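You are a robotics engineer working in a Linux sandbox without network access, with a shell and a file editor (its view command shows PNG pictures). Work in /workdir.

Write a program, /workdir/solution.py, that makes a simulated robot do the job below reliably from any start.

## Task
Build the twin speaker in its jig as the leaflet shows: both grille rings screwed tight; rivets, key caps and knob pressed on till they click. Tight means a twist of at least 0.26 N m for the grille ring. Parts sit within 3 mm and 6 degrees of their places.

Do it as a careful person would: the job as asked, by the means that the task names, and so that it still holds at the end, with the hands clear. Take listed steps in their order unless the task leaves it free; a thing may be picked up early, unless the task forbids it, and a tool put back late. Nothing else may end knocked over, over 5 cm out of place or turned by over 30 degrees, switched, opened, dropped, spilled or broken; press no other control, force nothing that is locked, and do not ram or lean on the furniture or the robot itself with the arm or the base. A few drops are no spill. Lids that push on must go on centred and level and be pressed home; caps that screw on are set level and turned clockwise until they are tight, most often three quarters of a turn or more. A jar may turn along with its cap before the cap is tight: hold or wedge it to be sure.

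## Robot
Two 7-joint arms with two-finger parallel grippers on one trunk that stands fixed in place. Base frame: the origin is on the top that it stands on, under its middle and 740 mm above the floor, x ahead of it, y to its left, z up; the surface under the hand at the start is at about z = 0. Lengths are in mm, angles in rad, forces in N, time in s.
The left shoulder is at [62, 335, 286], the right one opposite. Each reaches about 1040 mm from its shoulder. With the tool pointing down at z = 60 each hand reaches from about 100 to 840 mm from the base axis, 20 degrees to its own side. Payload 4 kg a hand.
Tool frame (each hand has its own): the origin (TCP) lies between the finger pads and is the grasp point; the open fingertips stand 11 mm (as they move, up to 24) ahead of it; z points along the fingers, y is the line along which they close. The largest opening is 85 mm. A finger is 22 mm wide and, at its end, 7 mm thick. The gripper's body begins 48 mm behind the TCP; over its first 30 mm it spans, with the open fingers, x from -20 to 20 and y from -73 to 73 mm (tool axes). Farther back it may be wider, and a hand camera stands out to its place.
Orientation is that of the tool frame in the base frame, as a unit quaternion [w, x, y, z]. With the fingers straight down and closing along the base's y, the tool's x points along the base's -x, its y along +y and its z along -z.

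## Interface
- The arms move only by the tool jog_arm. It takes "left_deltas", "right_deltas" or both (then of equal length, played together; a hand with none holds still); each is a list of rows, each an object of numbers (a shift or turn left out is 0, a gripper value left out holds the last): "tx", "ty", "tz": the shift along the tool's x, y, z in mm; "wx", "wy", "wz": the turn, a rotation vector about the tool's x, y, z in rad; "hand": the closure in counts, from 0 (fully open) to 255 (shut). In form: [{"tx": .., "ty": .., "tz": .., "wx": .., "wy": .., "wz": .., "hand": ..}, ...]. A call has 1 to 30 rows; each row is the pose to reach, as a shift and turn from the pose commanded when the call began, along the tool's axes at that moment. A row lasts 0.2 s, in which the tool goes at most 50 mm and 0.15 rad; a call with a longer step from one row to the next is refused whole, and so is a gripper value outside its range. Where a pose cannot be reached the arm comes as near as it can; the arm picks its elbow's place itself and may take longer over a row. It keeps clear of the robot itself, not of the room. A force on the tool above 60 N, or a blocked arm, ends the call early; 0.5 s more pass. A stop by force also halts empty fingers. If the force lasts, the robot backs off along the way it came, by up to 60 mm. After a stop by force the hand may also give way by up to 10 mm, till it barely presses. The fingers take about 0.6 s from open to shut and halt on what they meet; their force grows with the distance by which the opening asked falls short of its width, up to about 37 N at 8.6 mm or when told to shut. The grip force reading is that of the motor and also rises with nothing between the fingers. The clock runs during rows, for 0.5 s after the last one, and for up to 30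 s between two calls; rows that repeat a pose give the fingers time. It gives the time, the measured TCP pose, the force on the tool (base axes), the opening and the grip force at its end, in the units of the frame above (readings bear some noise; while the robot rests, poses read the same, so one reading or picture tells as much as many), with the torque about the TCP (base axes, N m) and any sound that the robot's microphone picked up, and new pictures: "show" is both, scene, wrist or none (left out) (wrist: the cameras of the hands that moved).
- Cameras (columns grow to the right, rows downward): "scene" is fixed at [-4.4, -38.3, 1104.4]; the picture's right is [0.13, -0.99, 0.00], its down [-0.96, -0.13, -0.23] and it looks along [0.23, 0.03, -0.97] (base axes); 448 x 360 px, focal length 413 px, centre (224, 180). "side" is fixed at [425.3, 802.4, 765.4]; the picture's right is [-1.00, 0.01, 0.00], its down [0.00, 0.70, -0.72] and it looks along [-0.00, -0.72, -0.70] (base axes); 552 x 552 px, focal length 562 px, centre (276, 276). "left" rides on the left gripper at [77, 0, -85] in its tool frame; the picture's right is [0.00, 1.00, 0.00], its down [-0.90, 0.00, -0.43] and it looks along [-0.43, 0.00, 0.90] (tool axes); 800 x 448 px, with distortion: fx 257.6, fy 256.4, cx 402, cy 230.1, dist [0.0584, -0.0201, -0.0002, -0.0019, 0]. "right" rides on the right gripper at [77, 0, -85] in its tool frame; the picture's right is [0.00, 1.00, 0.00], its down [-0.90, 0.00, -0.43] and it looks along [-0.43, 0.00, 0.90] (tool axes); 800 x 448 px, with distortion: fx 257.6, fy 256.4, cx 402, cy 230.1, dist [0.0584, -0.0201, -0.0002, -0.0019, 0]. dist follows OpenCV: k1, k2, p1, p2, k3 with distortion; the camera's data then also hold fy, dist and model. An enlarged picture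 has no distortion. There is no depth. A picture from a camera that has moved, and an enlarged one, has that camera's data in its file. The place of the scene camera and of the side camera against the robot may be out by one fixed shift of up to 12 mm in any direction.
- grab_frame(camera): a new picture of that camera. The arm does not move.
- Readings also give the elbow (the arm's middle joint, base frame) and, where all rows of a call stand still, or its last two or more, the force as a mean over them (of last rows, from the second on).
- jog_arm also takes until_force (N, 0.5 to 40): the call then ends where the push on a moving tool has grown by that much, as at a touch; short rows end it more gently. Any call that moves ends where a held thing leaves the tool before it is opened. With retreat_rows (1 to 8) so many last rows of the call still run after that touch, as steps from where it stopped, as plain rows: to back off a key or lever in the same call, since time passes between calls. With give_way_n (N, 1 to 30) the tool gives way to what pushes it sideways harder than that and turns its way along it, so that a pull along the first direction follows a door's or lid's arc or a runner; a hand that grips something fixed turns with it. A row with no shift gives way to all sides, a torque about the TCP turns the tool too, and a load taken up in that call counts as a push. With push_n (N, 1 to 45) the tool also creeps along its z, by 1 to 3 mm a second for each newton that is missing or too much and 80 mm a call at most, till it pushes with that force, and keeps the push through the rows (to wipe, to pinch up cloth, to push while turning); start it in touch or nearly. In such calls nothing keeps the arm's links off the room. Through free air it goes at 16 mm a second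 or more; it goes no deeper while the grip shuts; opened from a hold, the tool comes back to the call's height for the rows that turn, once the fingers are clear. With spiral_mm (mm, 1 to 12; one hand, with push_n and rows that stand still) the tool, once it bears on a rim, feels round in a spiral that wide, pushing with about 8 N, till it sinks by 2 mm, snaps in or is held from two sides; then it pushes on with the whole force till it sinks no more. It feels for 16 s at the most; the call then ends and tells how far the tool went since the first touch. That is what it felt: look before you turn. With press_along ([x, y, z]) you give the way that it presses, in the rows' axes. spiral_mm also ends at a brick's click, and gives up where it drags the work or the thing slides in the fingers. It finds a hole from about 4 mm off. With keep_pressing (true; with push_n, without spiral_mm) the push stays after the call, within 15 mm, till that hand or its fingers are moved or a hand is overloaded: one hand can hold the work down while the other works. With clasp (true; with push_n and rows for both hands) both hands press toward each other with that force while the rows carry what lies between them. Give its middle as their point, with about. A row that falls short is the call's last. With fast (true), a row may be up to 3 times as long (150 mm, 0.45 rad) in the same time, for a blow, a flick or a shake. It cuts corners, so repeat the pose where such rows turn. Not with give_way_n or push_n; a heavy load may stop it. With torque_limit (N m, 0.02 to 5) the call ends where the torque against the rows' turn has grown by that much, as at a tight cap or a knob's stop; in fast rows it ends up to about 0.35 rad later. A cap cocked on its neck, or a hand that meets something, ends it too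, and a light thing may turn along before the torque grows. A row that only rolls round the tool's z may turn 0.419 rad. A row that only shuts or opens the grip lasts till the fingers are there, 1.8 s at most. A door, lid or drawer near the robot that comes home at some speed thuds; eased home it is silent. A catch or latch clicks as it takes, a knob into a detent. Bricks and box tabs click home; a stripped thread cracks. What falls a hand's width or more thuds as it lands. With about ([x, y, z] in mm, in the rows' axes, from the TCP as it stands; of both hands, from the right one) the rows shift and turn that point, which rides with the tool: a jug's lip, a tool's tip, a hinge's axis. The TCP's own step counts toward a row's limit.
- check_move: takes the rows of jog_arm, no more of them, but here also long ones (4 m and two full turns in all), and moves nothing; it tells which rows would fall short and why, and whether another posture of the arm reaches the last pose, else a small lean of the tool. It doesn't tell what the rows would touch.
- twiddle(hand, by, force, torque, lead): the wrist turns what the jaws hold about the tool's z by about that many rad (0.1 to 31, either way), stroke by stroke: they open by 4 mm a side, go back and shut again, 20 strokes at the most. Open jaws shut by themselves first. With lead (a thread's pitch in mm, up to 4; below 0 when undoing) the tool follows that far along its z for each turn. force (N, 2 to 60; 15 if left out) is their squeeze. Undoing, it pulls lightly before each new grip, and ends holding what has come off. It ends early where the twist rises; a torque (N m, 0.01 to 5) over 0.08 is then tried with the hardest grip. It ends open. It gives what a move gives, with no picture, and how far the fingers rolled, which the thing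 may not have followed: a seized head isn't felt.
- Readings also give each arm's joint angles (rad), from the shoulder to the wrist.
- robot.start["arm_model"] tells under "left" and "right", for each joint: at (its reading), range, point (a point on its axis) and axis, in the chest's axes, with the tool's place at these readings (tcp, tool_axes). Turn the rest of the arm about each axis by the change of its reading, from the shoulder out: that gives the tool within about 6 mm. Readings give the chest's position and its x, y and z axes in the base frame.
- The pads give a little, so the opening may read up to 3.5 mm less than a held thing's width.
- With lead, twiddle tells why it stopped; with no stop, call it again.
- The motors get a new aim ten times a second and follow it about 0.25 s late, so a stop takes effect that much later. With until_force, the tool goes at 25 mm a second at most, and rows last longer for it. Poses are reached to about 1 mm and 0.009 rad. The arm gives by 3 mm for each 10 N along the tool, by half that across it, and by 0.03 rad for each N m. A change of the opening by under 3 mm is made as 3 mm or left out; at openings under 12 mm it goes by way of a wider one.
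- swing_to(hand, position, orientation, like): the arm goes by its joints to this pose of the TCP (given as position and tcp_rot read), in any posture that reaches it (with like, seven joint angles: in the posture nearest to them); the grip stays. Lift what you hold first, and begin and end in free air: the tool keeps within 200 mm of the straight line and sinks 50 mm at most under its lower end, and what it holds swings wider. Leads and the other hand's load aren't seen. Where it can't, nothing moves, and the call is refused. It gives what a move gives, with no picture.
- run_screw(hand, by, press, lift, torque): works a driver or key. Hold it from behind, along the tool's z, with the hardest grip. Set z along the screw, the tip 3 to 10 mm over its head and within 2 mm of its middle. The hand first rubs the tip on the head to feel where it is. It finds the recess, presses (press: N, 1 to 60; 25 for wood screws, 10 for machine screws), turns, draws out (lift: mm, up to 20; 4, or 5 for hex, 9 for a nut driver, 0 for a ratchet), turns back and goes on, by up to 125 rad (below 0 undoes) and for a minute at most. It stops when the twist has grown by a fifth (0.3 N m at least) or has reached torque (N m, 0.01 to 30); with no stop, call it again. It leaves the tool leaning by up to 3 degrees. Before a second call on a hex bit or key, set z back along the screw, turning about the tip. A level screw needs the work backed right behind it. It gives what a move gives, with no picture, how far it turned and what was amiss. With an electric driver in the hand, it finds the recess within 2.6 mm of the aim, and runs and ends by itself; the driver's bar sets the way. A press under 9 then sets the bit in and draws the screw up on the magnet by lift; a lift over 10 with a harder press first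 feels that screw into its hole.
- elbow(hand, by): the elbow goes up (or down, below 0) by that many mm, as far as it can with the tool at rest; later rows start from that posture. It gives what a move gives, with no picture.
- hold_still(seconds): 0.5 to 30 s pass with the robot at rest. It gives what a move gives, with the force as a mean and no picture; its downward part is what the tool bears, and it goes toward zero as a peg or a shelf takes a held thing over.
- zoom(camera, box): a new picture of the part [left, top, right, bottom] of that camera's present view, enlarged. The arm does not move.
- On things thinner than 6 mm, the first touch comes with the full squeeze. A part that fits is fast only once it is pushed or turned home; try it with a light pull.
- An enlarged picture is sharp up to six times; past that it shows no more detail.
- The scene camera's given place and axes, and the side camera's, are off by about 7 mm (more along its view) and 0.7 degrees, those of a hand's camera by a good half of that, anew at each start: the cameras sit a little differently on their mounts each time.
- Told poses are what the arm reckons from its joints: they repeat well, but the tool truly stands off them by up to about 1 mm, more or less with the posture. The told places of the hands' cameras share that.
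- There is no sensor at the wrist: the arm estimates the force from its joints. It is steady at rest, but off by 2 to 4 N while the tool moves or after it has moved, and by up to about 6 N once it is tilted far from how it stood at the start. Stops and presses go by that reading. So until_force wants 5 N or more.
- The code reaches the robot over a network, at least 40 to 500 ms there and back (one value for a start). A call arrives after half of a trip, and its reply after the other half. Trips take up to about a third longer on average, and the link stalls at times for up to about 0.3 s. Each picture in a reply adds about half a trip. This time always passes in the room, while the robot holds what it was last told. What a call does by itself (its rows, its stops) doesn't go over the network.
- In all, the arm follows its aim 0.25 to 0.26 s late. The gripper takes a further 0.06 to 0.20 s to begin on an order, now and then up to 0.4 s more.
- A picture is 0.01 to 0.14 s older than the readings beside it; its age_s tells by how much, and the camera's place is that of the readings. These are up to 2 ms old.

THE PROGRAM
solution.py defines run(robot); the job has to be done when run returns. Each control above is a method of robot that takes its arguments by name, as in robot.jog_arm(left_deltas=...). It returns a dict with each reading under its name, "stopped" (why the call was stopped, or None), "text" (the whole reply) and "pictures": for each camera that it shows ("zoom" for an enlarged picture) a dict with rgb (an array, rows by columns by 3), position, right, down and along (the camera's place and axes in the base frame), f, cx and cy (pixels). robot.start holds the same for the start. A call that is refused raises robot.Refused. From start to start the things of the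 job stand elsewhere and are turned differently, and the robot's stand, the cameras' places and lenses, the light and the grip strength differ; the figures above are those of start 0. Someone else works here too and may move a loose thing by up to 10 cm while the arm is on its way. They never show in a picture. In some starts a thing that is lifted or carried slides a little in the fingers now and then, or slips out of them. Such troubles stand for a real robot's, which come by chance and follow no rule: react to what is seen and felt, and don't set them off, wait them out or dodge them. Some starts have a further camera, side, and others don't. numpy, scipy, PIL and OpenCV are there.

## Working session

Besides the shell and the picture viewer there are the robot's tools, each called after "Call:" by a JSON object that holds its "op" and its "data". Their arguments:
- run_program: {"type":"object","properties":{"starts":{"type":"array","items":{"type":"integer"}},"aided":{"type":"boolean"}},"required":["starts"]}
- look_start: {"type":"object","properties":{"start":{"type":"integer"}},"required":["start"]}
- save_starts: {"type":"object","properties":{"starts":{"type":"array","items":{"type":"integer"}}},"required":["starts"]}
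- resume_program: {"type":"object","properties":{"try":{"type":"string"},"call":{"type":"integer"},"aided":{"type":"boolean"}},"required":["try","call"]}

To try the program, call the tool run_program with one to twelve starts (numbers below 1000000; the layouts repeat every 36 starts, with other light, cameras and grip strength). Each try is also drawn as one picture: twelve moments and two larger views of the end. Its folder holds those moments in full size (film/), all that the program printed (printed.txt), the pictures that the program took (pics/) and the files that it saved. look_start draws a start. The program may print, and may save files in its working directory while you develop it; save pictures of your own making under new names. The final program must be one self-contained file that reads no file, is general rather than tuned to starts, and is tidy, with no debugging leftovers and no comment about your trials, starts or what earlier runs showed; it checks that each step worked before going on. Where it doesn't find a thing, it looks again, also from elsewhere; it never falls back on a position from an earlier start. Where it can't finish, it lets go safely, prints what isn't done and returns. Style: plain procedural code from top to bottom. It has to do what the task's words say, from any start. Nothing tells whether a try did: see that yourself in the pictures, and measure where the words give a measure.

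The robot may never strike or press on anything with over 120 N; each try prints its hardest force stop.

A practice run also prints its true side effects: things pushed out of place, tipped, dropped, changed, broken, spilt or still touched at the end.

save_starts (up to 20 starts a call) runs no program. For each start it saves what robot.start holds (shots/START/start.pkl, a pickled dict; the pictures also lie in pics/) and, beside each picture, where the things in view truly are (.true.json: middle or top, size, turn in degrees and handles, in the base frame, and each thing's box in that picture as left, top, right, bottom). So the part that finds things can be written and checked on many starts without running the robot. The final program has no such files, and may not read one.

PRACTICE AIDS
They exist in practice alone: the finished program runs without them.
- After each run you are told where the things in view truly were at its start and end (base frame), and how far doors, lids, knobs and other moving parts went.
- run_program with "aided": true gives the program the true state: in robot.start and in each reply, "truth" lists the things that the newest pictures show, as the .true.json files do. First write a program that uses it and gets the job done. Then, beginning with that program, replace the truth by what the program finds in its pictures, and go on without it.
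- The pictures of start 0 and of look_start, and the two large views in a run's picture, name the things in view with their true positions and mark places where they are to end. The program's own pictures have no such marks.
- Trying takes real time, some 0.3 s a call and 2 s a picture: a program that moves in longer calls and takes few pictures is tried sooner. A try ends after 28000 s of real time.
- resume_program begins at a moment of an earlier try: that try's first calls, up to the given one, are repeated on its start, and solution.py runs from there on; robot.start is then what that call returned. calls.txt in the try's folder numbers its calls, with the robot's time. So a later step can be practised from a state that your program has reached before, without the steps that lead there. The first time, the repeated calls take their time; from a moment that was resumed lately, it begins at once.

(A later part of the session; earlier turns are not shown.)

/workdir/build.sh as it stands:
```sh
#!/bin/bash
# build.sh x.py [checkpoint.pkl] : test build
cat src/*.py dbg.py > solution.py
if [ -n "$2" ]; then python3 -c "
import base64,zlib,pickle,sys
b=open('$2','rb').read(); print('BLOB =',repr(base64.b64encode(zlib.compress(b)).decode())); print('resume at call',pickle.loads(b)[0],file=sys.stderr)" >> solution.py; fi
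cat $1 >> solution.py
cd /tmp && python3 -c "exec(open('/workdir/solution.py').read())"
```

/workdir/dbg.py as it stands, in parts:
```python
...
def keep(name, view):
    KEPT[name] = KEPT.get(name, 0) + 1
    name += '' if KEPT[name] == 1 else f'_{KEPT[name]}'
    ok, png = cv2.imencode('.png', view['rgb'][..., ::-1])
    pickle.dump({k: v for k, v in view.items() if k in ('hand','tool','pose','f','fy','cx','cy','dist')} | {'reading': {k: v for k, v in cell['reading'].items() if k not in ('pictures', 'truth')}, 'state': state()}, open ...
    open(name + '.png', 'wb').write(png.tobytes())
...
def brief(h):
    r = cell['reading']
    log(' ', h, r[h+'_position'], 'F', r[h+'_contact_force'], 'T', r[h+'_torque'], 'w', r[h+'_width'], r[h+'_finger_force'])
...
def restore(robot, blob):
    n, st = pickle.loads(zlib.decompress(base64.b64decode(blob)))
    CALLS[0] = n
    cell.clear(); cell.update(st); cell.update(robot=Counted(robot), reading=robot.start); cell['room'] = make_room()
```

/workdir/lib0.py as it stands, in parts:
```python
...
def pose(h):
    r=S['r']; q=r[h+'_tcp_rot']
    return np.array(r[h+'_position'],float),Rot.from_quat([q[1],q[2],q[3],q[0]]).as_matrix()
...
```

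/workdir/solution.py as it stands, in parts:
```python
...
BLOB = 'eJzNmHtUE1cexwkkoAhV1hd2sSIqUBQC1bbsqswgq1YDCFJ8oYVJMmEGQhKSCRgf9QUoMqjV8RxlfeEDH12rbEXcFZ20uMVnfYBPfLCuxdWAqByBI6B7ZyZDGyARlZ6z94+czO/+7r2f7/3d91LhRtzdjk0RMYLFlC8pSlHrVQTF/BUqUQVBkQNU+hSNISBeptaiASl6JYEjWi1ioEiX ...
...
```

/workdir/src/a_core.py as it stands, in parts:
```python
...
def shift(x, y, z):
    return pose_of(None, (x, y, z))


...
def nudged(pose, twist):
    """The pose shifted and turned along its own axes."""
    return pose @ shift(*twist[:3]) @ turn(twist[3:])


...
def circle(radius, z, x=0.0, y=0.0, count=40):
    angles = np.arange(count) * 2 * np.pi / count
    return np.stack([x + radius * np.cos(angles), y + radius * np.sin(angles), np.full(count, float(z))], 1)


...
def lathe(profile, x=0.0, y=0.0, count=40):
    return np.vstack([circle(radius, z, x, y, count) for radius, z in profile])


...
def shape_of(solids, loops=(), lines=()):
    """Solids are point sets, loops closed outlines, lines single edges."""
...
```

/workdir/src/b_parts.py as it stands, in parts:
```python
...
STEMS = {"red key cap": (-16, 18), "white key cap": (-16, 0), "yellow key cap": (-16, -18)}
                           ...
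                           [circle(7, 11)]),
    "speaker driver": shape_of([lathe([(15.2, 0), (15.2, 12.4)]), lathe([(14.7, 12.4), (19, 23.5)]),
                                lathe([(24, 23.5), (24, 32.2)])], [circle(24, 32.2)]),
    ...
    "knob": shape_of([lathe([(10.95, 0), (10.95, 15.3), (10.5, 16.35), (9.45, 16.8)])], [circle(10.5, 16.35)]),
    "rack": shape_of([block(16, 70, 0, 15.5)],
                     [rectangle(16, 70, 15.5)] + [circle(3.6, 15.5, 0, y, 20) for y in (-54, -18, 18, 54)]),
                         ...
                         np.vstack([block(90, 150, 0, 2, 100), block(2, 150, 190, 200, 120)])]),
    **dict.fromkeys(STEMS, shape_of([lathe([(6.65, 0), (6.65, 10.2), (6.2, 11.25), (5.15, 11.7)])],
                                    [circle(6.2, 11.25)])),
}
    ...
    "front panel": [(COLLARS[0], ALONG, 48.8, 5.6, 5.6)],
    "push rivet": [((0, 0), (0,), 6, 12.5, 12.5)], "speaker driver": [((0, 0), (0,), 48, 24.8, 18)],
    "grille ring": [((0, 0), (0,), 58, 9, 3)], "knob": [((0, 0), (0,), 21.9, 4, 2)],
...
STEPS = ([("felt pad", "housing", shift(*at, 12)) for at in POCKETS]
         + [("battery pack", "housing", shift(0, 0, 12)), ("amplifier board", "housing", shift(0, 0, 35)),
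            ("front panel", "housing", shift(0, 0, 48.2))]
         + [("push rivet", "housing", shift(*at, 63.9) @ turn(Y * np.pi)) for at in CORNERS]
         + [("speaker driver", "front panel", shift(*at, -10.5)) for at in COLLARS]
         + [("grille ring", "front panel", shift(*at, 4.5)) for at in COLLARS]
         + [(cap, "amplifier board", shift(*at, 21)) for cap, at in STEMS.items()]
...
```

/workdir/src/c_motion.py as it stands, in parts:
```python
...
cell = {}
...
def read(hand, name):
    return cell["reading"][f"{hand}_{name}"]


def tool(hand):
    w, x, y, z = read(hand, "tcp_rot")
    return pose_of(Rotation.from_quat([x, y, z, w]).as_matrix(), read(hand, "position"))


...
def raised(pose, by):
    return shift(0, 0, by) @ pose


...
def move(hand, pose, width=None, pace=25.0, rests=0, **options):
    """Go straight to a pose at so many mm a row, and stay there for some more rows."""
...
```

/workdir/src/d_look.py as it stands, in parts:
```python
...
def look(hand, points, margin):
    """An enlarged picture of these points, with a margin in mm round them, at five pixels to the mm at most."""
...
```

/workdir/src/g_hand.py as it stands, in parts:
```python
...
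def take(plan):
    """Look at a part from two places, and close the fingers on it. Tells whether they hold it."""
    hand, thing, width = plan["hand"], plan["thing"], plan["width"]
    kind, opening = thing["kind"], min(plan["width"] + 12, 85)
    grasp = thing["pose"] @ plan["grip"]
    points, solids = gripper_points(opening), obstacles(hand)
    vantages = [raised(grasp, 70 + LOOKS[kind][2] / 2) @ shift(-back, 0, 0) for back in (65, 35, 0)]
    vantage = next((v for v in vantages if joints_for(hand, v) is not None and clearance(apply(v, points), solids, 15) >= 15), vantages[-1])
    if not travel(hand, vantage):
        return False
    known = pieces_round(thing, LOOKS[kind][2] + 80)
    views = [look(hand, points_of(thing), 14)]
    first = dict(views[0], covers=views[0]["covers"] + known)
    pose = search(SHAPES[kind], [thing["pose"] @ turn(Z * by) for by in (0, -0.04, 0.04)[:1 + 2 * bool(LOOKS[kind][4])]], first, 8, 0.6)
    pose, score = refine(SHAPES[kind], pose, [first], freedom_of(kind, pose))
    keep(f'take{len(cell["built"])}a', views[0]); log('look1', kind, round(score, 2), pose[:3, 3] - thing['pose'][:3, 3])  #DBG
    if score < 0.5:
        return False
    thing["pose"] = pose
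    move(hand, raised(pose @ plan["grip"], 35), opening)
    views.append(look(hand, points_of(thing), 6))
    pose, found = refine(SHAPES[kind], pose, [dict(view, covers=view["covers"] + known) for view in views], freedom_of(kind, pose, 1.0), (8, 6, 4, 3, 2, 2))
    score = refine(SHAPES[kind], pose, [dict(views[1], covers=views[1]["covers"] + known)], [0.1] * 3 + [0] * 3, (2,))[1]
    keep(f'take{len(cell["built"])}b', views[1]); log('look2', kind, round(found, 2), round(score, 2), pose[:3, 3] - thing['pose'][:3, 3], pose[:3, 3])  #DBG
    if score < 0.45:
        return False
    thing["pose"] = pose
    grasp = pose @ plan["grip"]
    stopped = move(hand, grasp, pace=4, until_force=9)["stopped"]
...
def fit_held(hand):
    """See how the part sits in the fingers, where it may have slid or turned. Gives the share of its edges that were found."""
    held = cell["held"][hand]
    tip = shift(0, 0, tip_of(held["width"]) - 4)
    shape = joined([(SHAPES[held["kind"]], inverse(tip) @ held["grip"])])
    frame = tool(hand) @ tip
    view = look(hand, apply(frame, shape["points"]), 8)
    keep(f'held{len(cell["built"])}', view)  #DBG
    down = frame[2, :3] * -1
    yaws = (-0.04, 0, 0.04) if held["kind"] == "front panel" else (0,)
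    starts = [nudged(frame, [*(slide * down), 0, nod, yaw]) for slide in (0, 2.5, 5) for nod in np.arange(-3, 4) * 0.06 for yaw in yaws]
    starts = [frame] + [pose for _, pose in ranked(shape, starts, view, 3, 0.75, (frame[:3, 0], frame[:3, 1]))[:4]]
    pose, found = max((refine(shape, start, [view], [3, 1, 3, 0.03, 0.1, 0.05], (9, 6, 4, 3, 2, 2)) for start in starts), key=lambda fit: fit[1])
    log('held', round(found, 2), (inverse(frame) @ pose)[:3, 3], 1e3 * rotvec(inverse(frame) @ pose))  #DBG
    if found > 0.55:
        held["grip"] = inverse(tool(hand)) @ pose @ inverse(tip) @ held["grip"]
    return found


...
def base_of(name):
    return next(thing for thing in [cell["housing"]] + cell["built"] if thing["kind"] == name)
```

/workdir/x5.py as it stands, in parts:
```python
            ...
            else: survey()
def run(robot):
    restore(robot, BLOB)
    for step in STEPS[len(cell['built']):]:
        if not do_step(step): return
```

View /workdir/v/a.png

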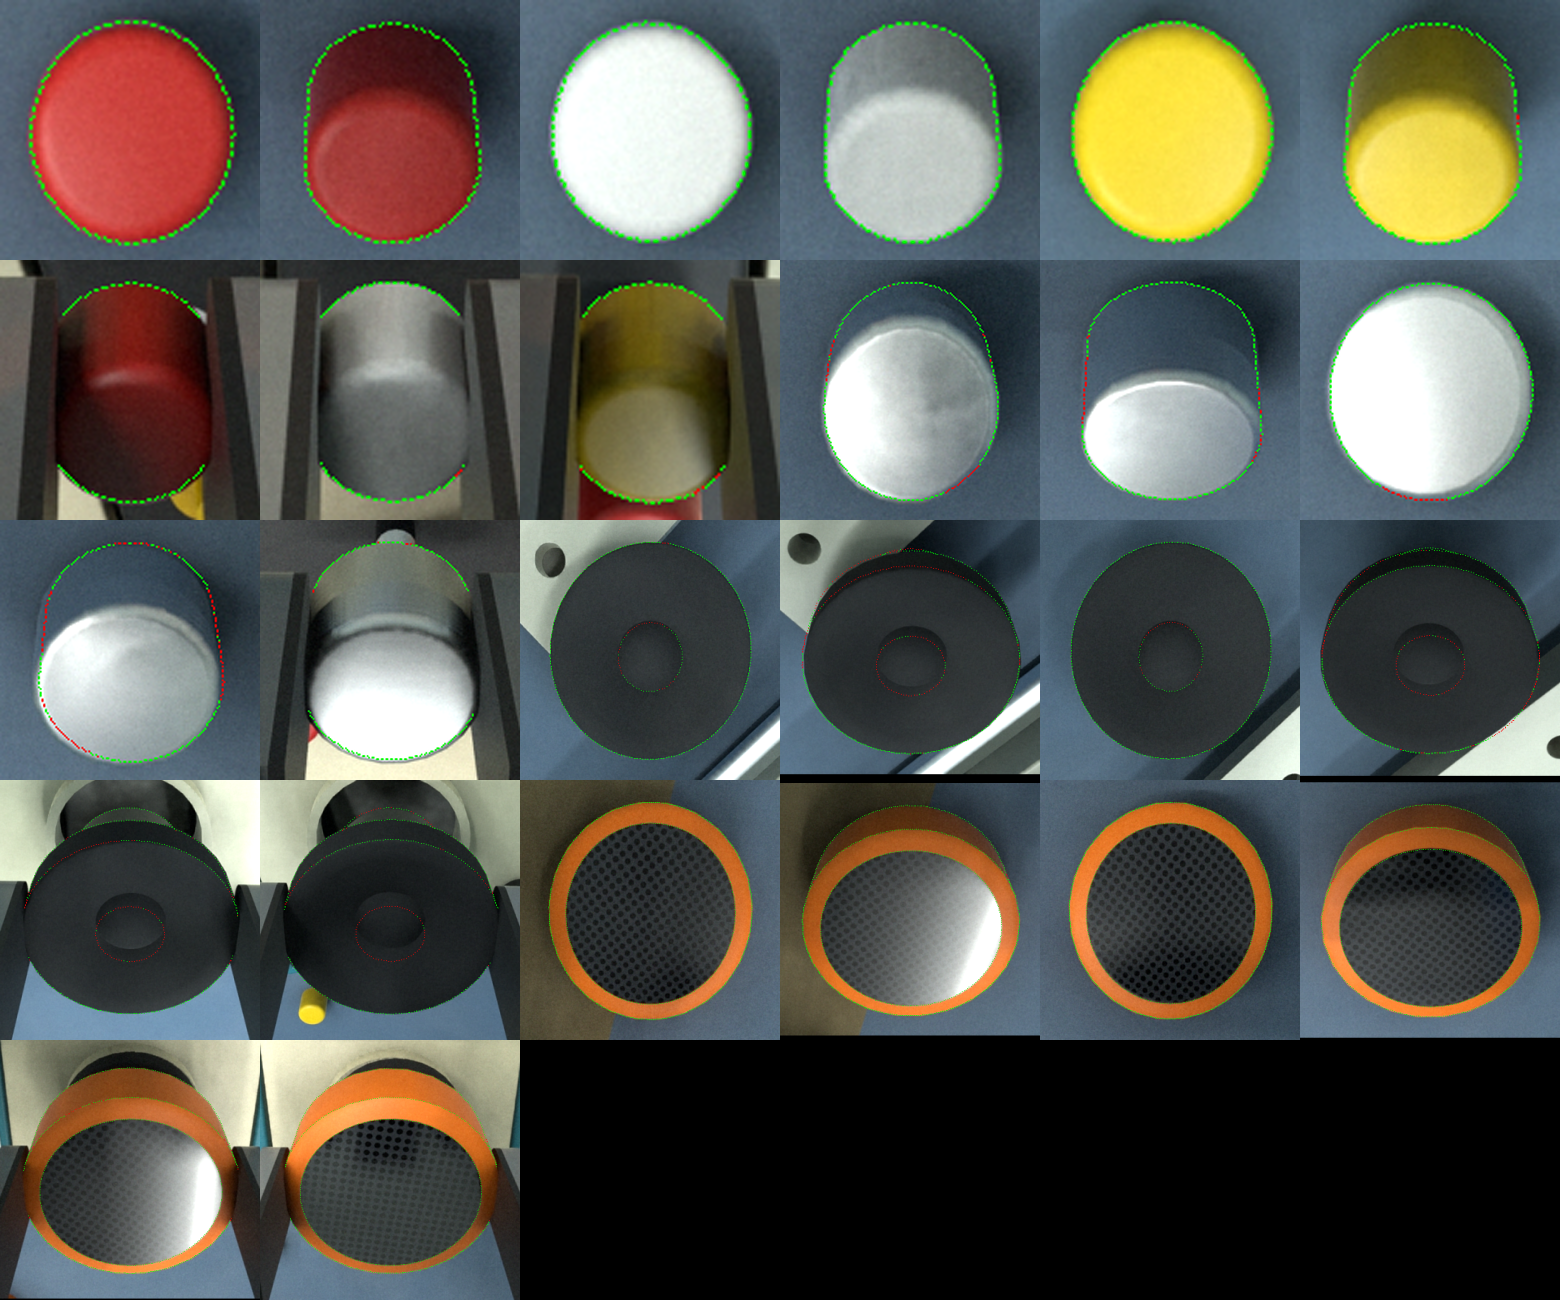

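```bash
cd /workdir && python3 - <<'EOF'
p='src/b_parts.py'; s=open(p).read()
a=s.index('    "speaker driver": shape_of'); b=s.index('    "rack": shape_of')
s=s[:a]+'''    "speaker driver": shape_of([lathe([(15.1, 0), (15.1, 12.6)]), lathe([(14.7, 12.6), (19, 24.4)]),
                                lathe([(23.85, 24.4), (23.85, 33.3)])], [circle(23.85, 33.3)]),
    "grille ring": shape_of([lathe([(28.95, 0), (28.95, 18.2), (26, 19.9)])], [circle(28.95, 18.2), circle(23.9, 19.9)]),
    "knob": shape_of([lathe([(10.9, 0), (10.9, 15.6), (10.5, 16.6), (9.5, 17)])]),
'''+s[b:]
s=s.replace('''shape_of([lathe([(6.65, 0), (6.65, 10.2), (6.2, 11.25), (5.15, 11.7)])],
                                    [circle(6.2, 11.25)])),''','''shape_of([lathe([(6.55, 0), (6.55, 10.75), (6.2, 11.65), (5.3, 12)])])),''')
s=s.replace("48, 24.8, 18)","48, 25.8, 18)").replace("shift(*at, -10.5)","shift(*at, -11.6)").replace("shift(*at, 4.5)","shift(*at, 5.7)")
open(p,'w').write(s)
p='src/g_hand.py'; s=open(p).read()
s=s.replace('''    yaws = (-0.04, 0, 0.04) if held["kind"] == "front panel" else (0,)
    starts = [nudged(frame, [*(slide * down), 0, nod, yaw]) for slide in (0, 2.5, 5) for nod in np.arange(-3, 4) * 0.06 for yaw in yaws]
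''','''    yaws = (-0.04, 0, 0.04) if held["kind"] == "front panel" else (0,)
    stubby = held["kind"] in (*STEMS, "knob")
    freedom = [0.3, 0.5, 3, 0, 0, 0] if stubby else [3, 1, 3, 0.03, 0.1, 0.05]
    starts = [nudged(frame, [*(slide * down), 0, nod, yaw]) for slide in (0, 2.5, 5)
              for nod in np.arange(-3, 4) * 0.06 if nod == 0 or not stubby for yaw in yaws]
''').replace("[view], [3, 1, 3, 0.03, 0.1, 0.05], (9","[view], freedom, (9")
s=s.replace('''    thing["pose"] = pose
    grasp = pose @ plan["grip"]
''','''    pose = thing["pose"] = raised(pose, 0.4 * (level - pose[2, 3]))
    grasp = pose @ plan["grip"]
''').replace('''    grasp = thing["pose"] @ plan["grip"]
    points''','''    grasp, level = thing["pose"] @ plan["grip"], thing["pose"][2, 3]
    points''')
open(p,'w').write(s)
s=open('x5.py').read()
s=s[:s.index('def run(robot)')]+'''
def run(robot):
    restore(robot, BLOB); hand = 'right'
    base = base_of('front panel'); seat = STEPS[12][2]
    z0 = tool(hand)[2, 3]; start = tool(hand)
    for off in ((0, 0), (1.5, 0), (0, -1.5), (-1.5, 1), (0, 2.5)):
        if off != (0, 0):
            move(hand, raised(tool(hand), 22), pace=5); fit_held(hand); keep('drv', look(hand, [(base['pose'] @ seat)[:3, 3] + 15 * Z], 40))
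            move(hand, shift(*off, 0) @ raised(home, 18), pace=5)
            move(hand, shift(*off, 0) @ raised(home, -3), pace=1.2, until_force=6); brief(hand)
        if tool(hand)[2, 3] > z0 - 5:
            move(hand, cell['aim'][hand], rests=4, push_n=10, spiral_mm=3); brief(hand)
        if off == (0, 0): home = tool(hand)
'''
open('x6.py','w').write(s)
EOF
./build.sh x6.py runs/018_start0/cp_ring.pkl
```

```text
resume at call 471
```

Call:
{"op": "resume_program", "data": {"try": "018_start0", "call": 471}}

```text
start 0: the program ran to its end; ended at 1161 s after 25 calls; force stops 0; side effects: twin grille0 is still touched; picture: runs/019_start0/film.png
truly, at the start (base frame, mm): battery pack middle [297.0, 313.0, 10.0], turned -171.0 degrees; felt pad middle [266.0, 193.0, 8.0], turned -100.0 degrees; felt pad middle [294.0, 420.0, 8.0], turned -179.0 degrees; amplifier board middle [450.0, 133.0, 15.0], turned -14.0 degrees; front panel middle [546.0, 370.0, 7.0], turned 32.0 degrees; speaker driver middle [417.0, -44.0, 17.0], turned -75.0 degrees; speaker driver middle [500.0, -112.0, 17.0], turned -98.0 degrees; grille ring middle [557.0, -287.0, 10.0], turned -39.0 degrees; grille ring middle [406.0, -303.0, 10.0], turned -127.0 degrees; push rivet middle [390.0, -213.0, 12.0], turned -45.0 degrees; push rivet middle [516.0, -182.0, 12.0], turned -54.0 degrees; push rivet middle [567.0, -392.0, 12.0], turned -92.0 degrees; push rivet middle [199.0, -321.0, 12.0], turned 57.0 degrees; red key cap middle [479.0, -234.0, 6.0], turned -27.0 degrees; white key cap middle [503.0, 59.0, 6.0], turned 39.0 degrees; yellow key cap middle [244.0, -188.0, 6.0], turned -67.0 degrees
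truly, at the end (base frame, mm): felt pad middle [309.0, -78.0, 20.0], turned 90.0 degrees; amplifier board middle [310.0, -10.0, 50.0], turned -90.0 degrees; front panel middle [310.0, -10.0, 55.0], turned 90.0 degrees; speaker driver middle [309.0, 57.0, 53.0], turned -120.0 degrees; speaker driver middle [309.0, -77.0, 54.0], turned 27.0 degrees; grille ring middle [309.0, -76.0, 71.0], turned -10.0 degrees; grille ring middle [309.0, 56.0, 64.0], turned -53.0 degrees; push rivet middle [273.0, -111.0, 53.0], turned -178.0 degrees; push rivet middle [516.0, -182.0, 12.0], turned -54.0 degrees; push rivet middle [273.0, 91.0, 53.0], turned -4.0 degrees; push rivet middle [345.0, -111.0, 53.0], turned 32.0 degrees; red key cap middle [479.0, -234.0, 6.0], turned -27.0 degrees; white key cap middle [503.0, 59.0, 6.0], turned 39.0 degrees; yellow key cap middle [244.0, -188.0, 6.0], turned -67.0 degrees; volume knob middle [282.0, -334.0, 9.0], turned 175.0 degrees; speaker shell middle [309.0, -10.0, 31.0], turned -90.0 degrees
```

```bash
cd /workdir; cat runs/019_start0/log.txt | head -80; ls; wc -l src/*.py
```

```text
[1103 #472]    >> jog_arm ['the right tool went since the first touch: [-1.0, 2.0, -0.1]', 'stopped in row 5 (right hand): it sank and bears again, or is held from two sides; the commanded pose is now the measured one'] {'the right tool went since the first touch': [-1.0, 2.0, -0.1]}
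[1110 #472]   right [309.1, -75.1, 87.0] F [1.0, -1.8, 1.7] T [0.19, -0.23, 0.08] w 57.1 37.2
[1112 #474] held 0.99 [-0.11 -0.01  0.3 ] [  4.23 -39.64  -1.56]
[1114 #477]    >> jog_arm ['stopped in row 8 (right hand): UNTIL'] 
[1116 #477]   right [310.5, -75.0, 99.9] F [-0.3, -0.3, 0.9] T [0.14, -0.22, 0.07] w 57.1 36.9
[1116 #478]    >> jog_arm ['the right tool went since the first touch: [-2.1, -0.2, -11.8]', 'stopped in row 5 (right hand): it sank and bears again, or is held from two sides; the commanded pose is now the measured one'] {'the right tool went since the first touch': [-2.1, -0.2, -11.8]}
[1121 #478]   right [308.5, -74.7, 86.8] F [0.4, -0.8, 1.1] T [0.28, -0.03, 0.14] w 57.1 37.2
[1123 #480] held 0.99 [-0.01  0.01 -0.11] [-3.18 42.02 -4.51]
[1125 #483]    >> jog_arm ['stopped in row 9 (right hand): UNTIL'] 
[1128 #483]   right [309.4, -76.7, 98.5] F [-0.8, -0.8, 2.4] T [0.18, -0.21, 0.08] w 57.1 35.8
[1128 #484]    >> jog_arm ['the right tool went since the first touch: [-4.2, -0.9, -9.6]', 'stopped in row 5 (right hand): it sank and bears again, or is held from two sides; the commanded pose is now the measured one'] {'the right tool went since the first touch': [-4.2, -0.9, -9.6]}
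[1134 #484]   right [305.4, -77.4, 88.9] F [0.7, -0.6, 2.7] T [0.22, -0.11, 0.12] w 57.1 35.9
[1136 #486] held 0.99 [ 0.02 -0.   -0.25] [-5.52 27.17  0.92]
[1138 #489]    >> jog_arm ['stopped in row 9 (right hand): UNTIL'] 
[1141 #489]   right [307.7, -73.1, 98.4] F [0.2, 0.1, 1.7] T [-0.02, -0.03, 0.06] w 57.1 36.1
[1141 #490]    >> jog_arm ['the right tool went since the first touch: [-1.6, -0.6, -10.1]', 'stopped in row 5 (right hand): it sank and bears again, or is held from two sides; the commanded pose is now the measured one'] {'the right tool went since the first touch': [-1.6, -0.6, -10.1]}
[1148 #490]   right [306.2, -73.7, 87.9] F [0.8, -0.2, 1.9] T [0.21, -0.08, 0.04] w 57.1 35.7
[1149 #492] held 1.0 [-0.27 -0.01 -0.82] [ 10.11 -96.28  -4.9 ]
[1152 #495]    >> jog_arm ['stopped in row 10 (right hand): UNTIL'] 
[1154 #495]   right [309.0, -72.4, 96.1] F [1.0, 0.1, 1.7] T [0.06, -0.04, 0.09] w 57.1 36.3
[1154 #496]    >> jog_arm ['the right tool went since the first touch: [-0.6, -3.9, -7.3]', 'stopped in row 5 (right hand): it sank and bears again, or is held from two sides; the commanded pose is now the measured one'] {'the right tool went since the first touch': [-0.6, -3.9, -7.3]}
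[1161 #496]   right [308.5, -76.3, 88.6] F [-0.3, 1.0, 2.3] T [-0.2, -0.09, -0.04] w 57.1 35.9
ba.py
ba0.pkl
ba1.pkl
ba2.py
ba3.py
ba4.pkl
ba4.py
ba5.py
ba_cam.pkl
ba_tool.pkl
build.sh
cal0.pkl
cal17.pkl
cal18.pkl
cal22.pkl
cal31.pkl
cal34.pkl
cal4.pkl
cal6.pkl
dbg.py
dev.py
dev2.py
lib0.py
log.txt
mont.py
ortho.py
pfit.py
pics
runs
sh.py
shots
solution.py
src
start0
stats.py
t1.py
t10.py
t11.py
t12.py
t13.py
t14.py
t15.py
t16.py
t17.py
t2.py
t3.py
t4.py
t5.py
t6.py
t7.py
t8.py
t9.py
tri.py
v
x1.py
x2.py
x3.py
x4.py
x5.py
x6.py
  305 src/a_core.py
   84 src/b_parts.py
  226 src/c_motion.py
  110 src/d_look.py
  186 src/e_find.py
   84 src/f_plan.py
   92 src/g_hand.py
   56 src/h_job.py
 1143 total
```

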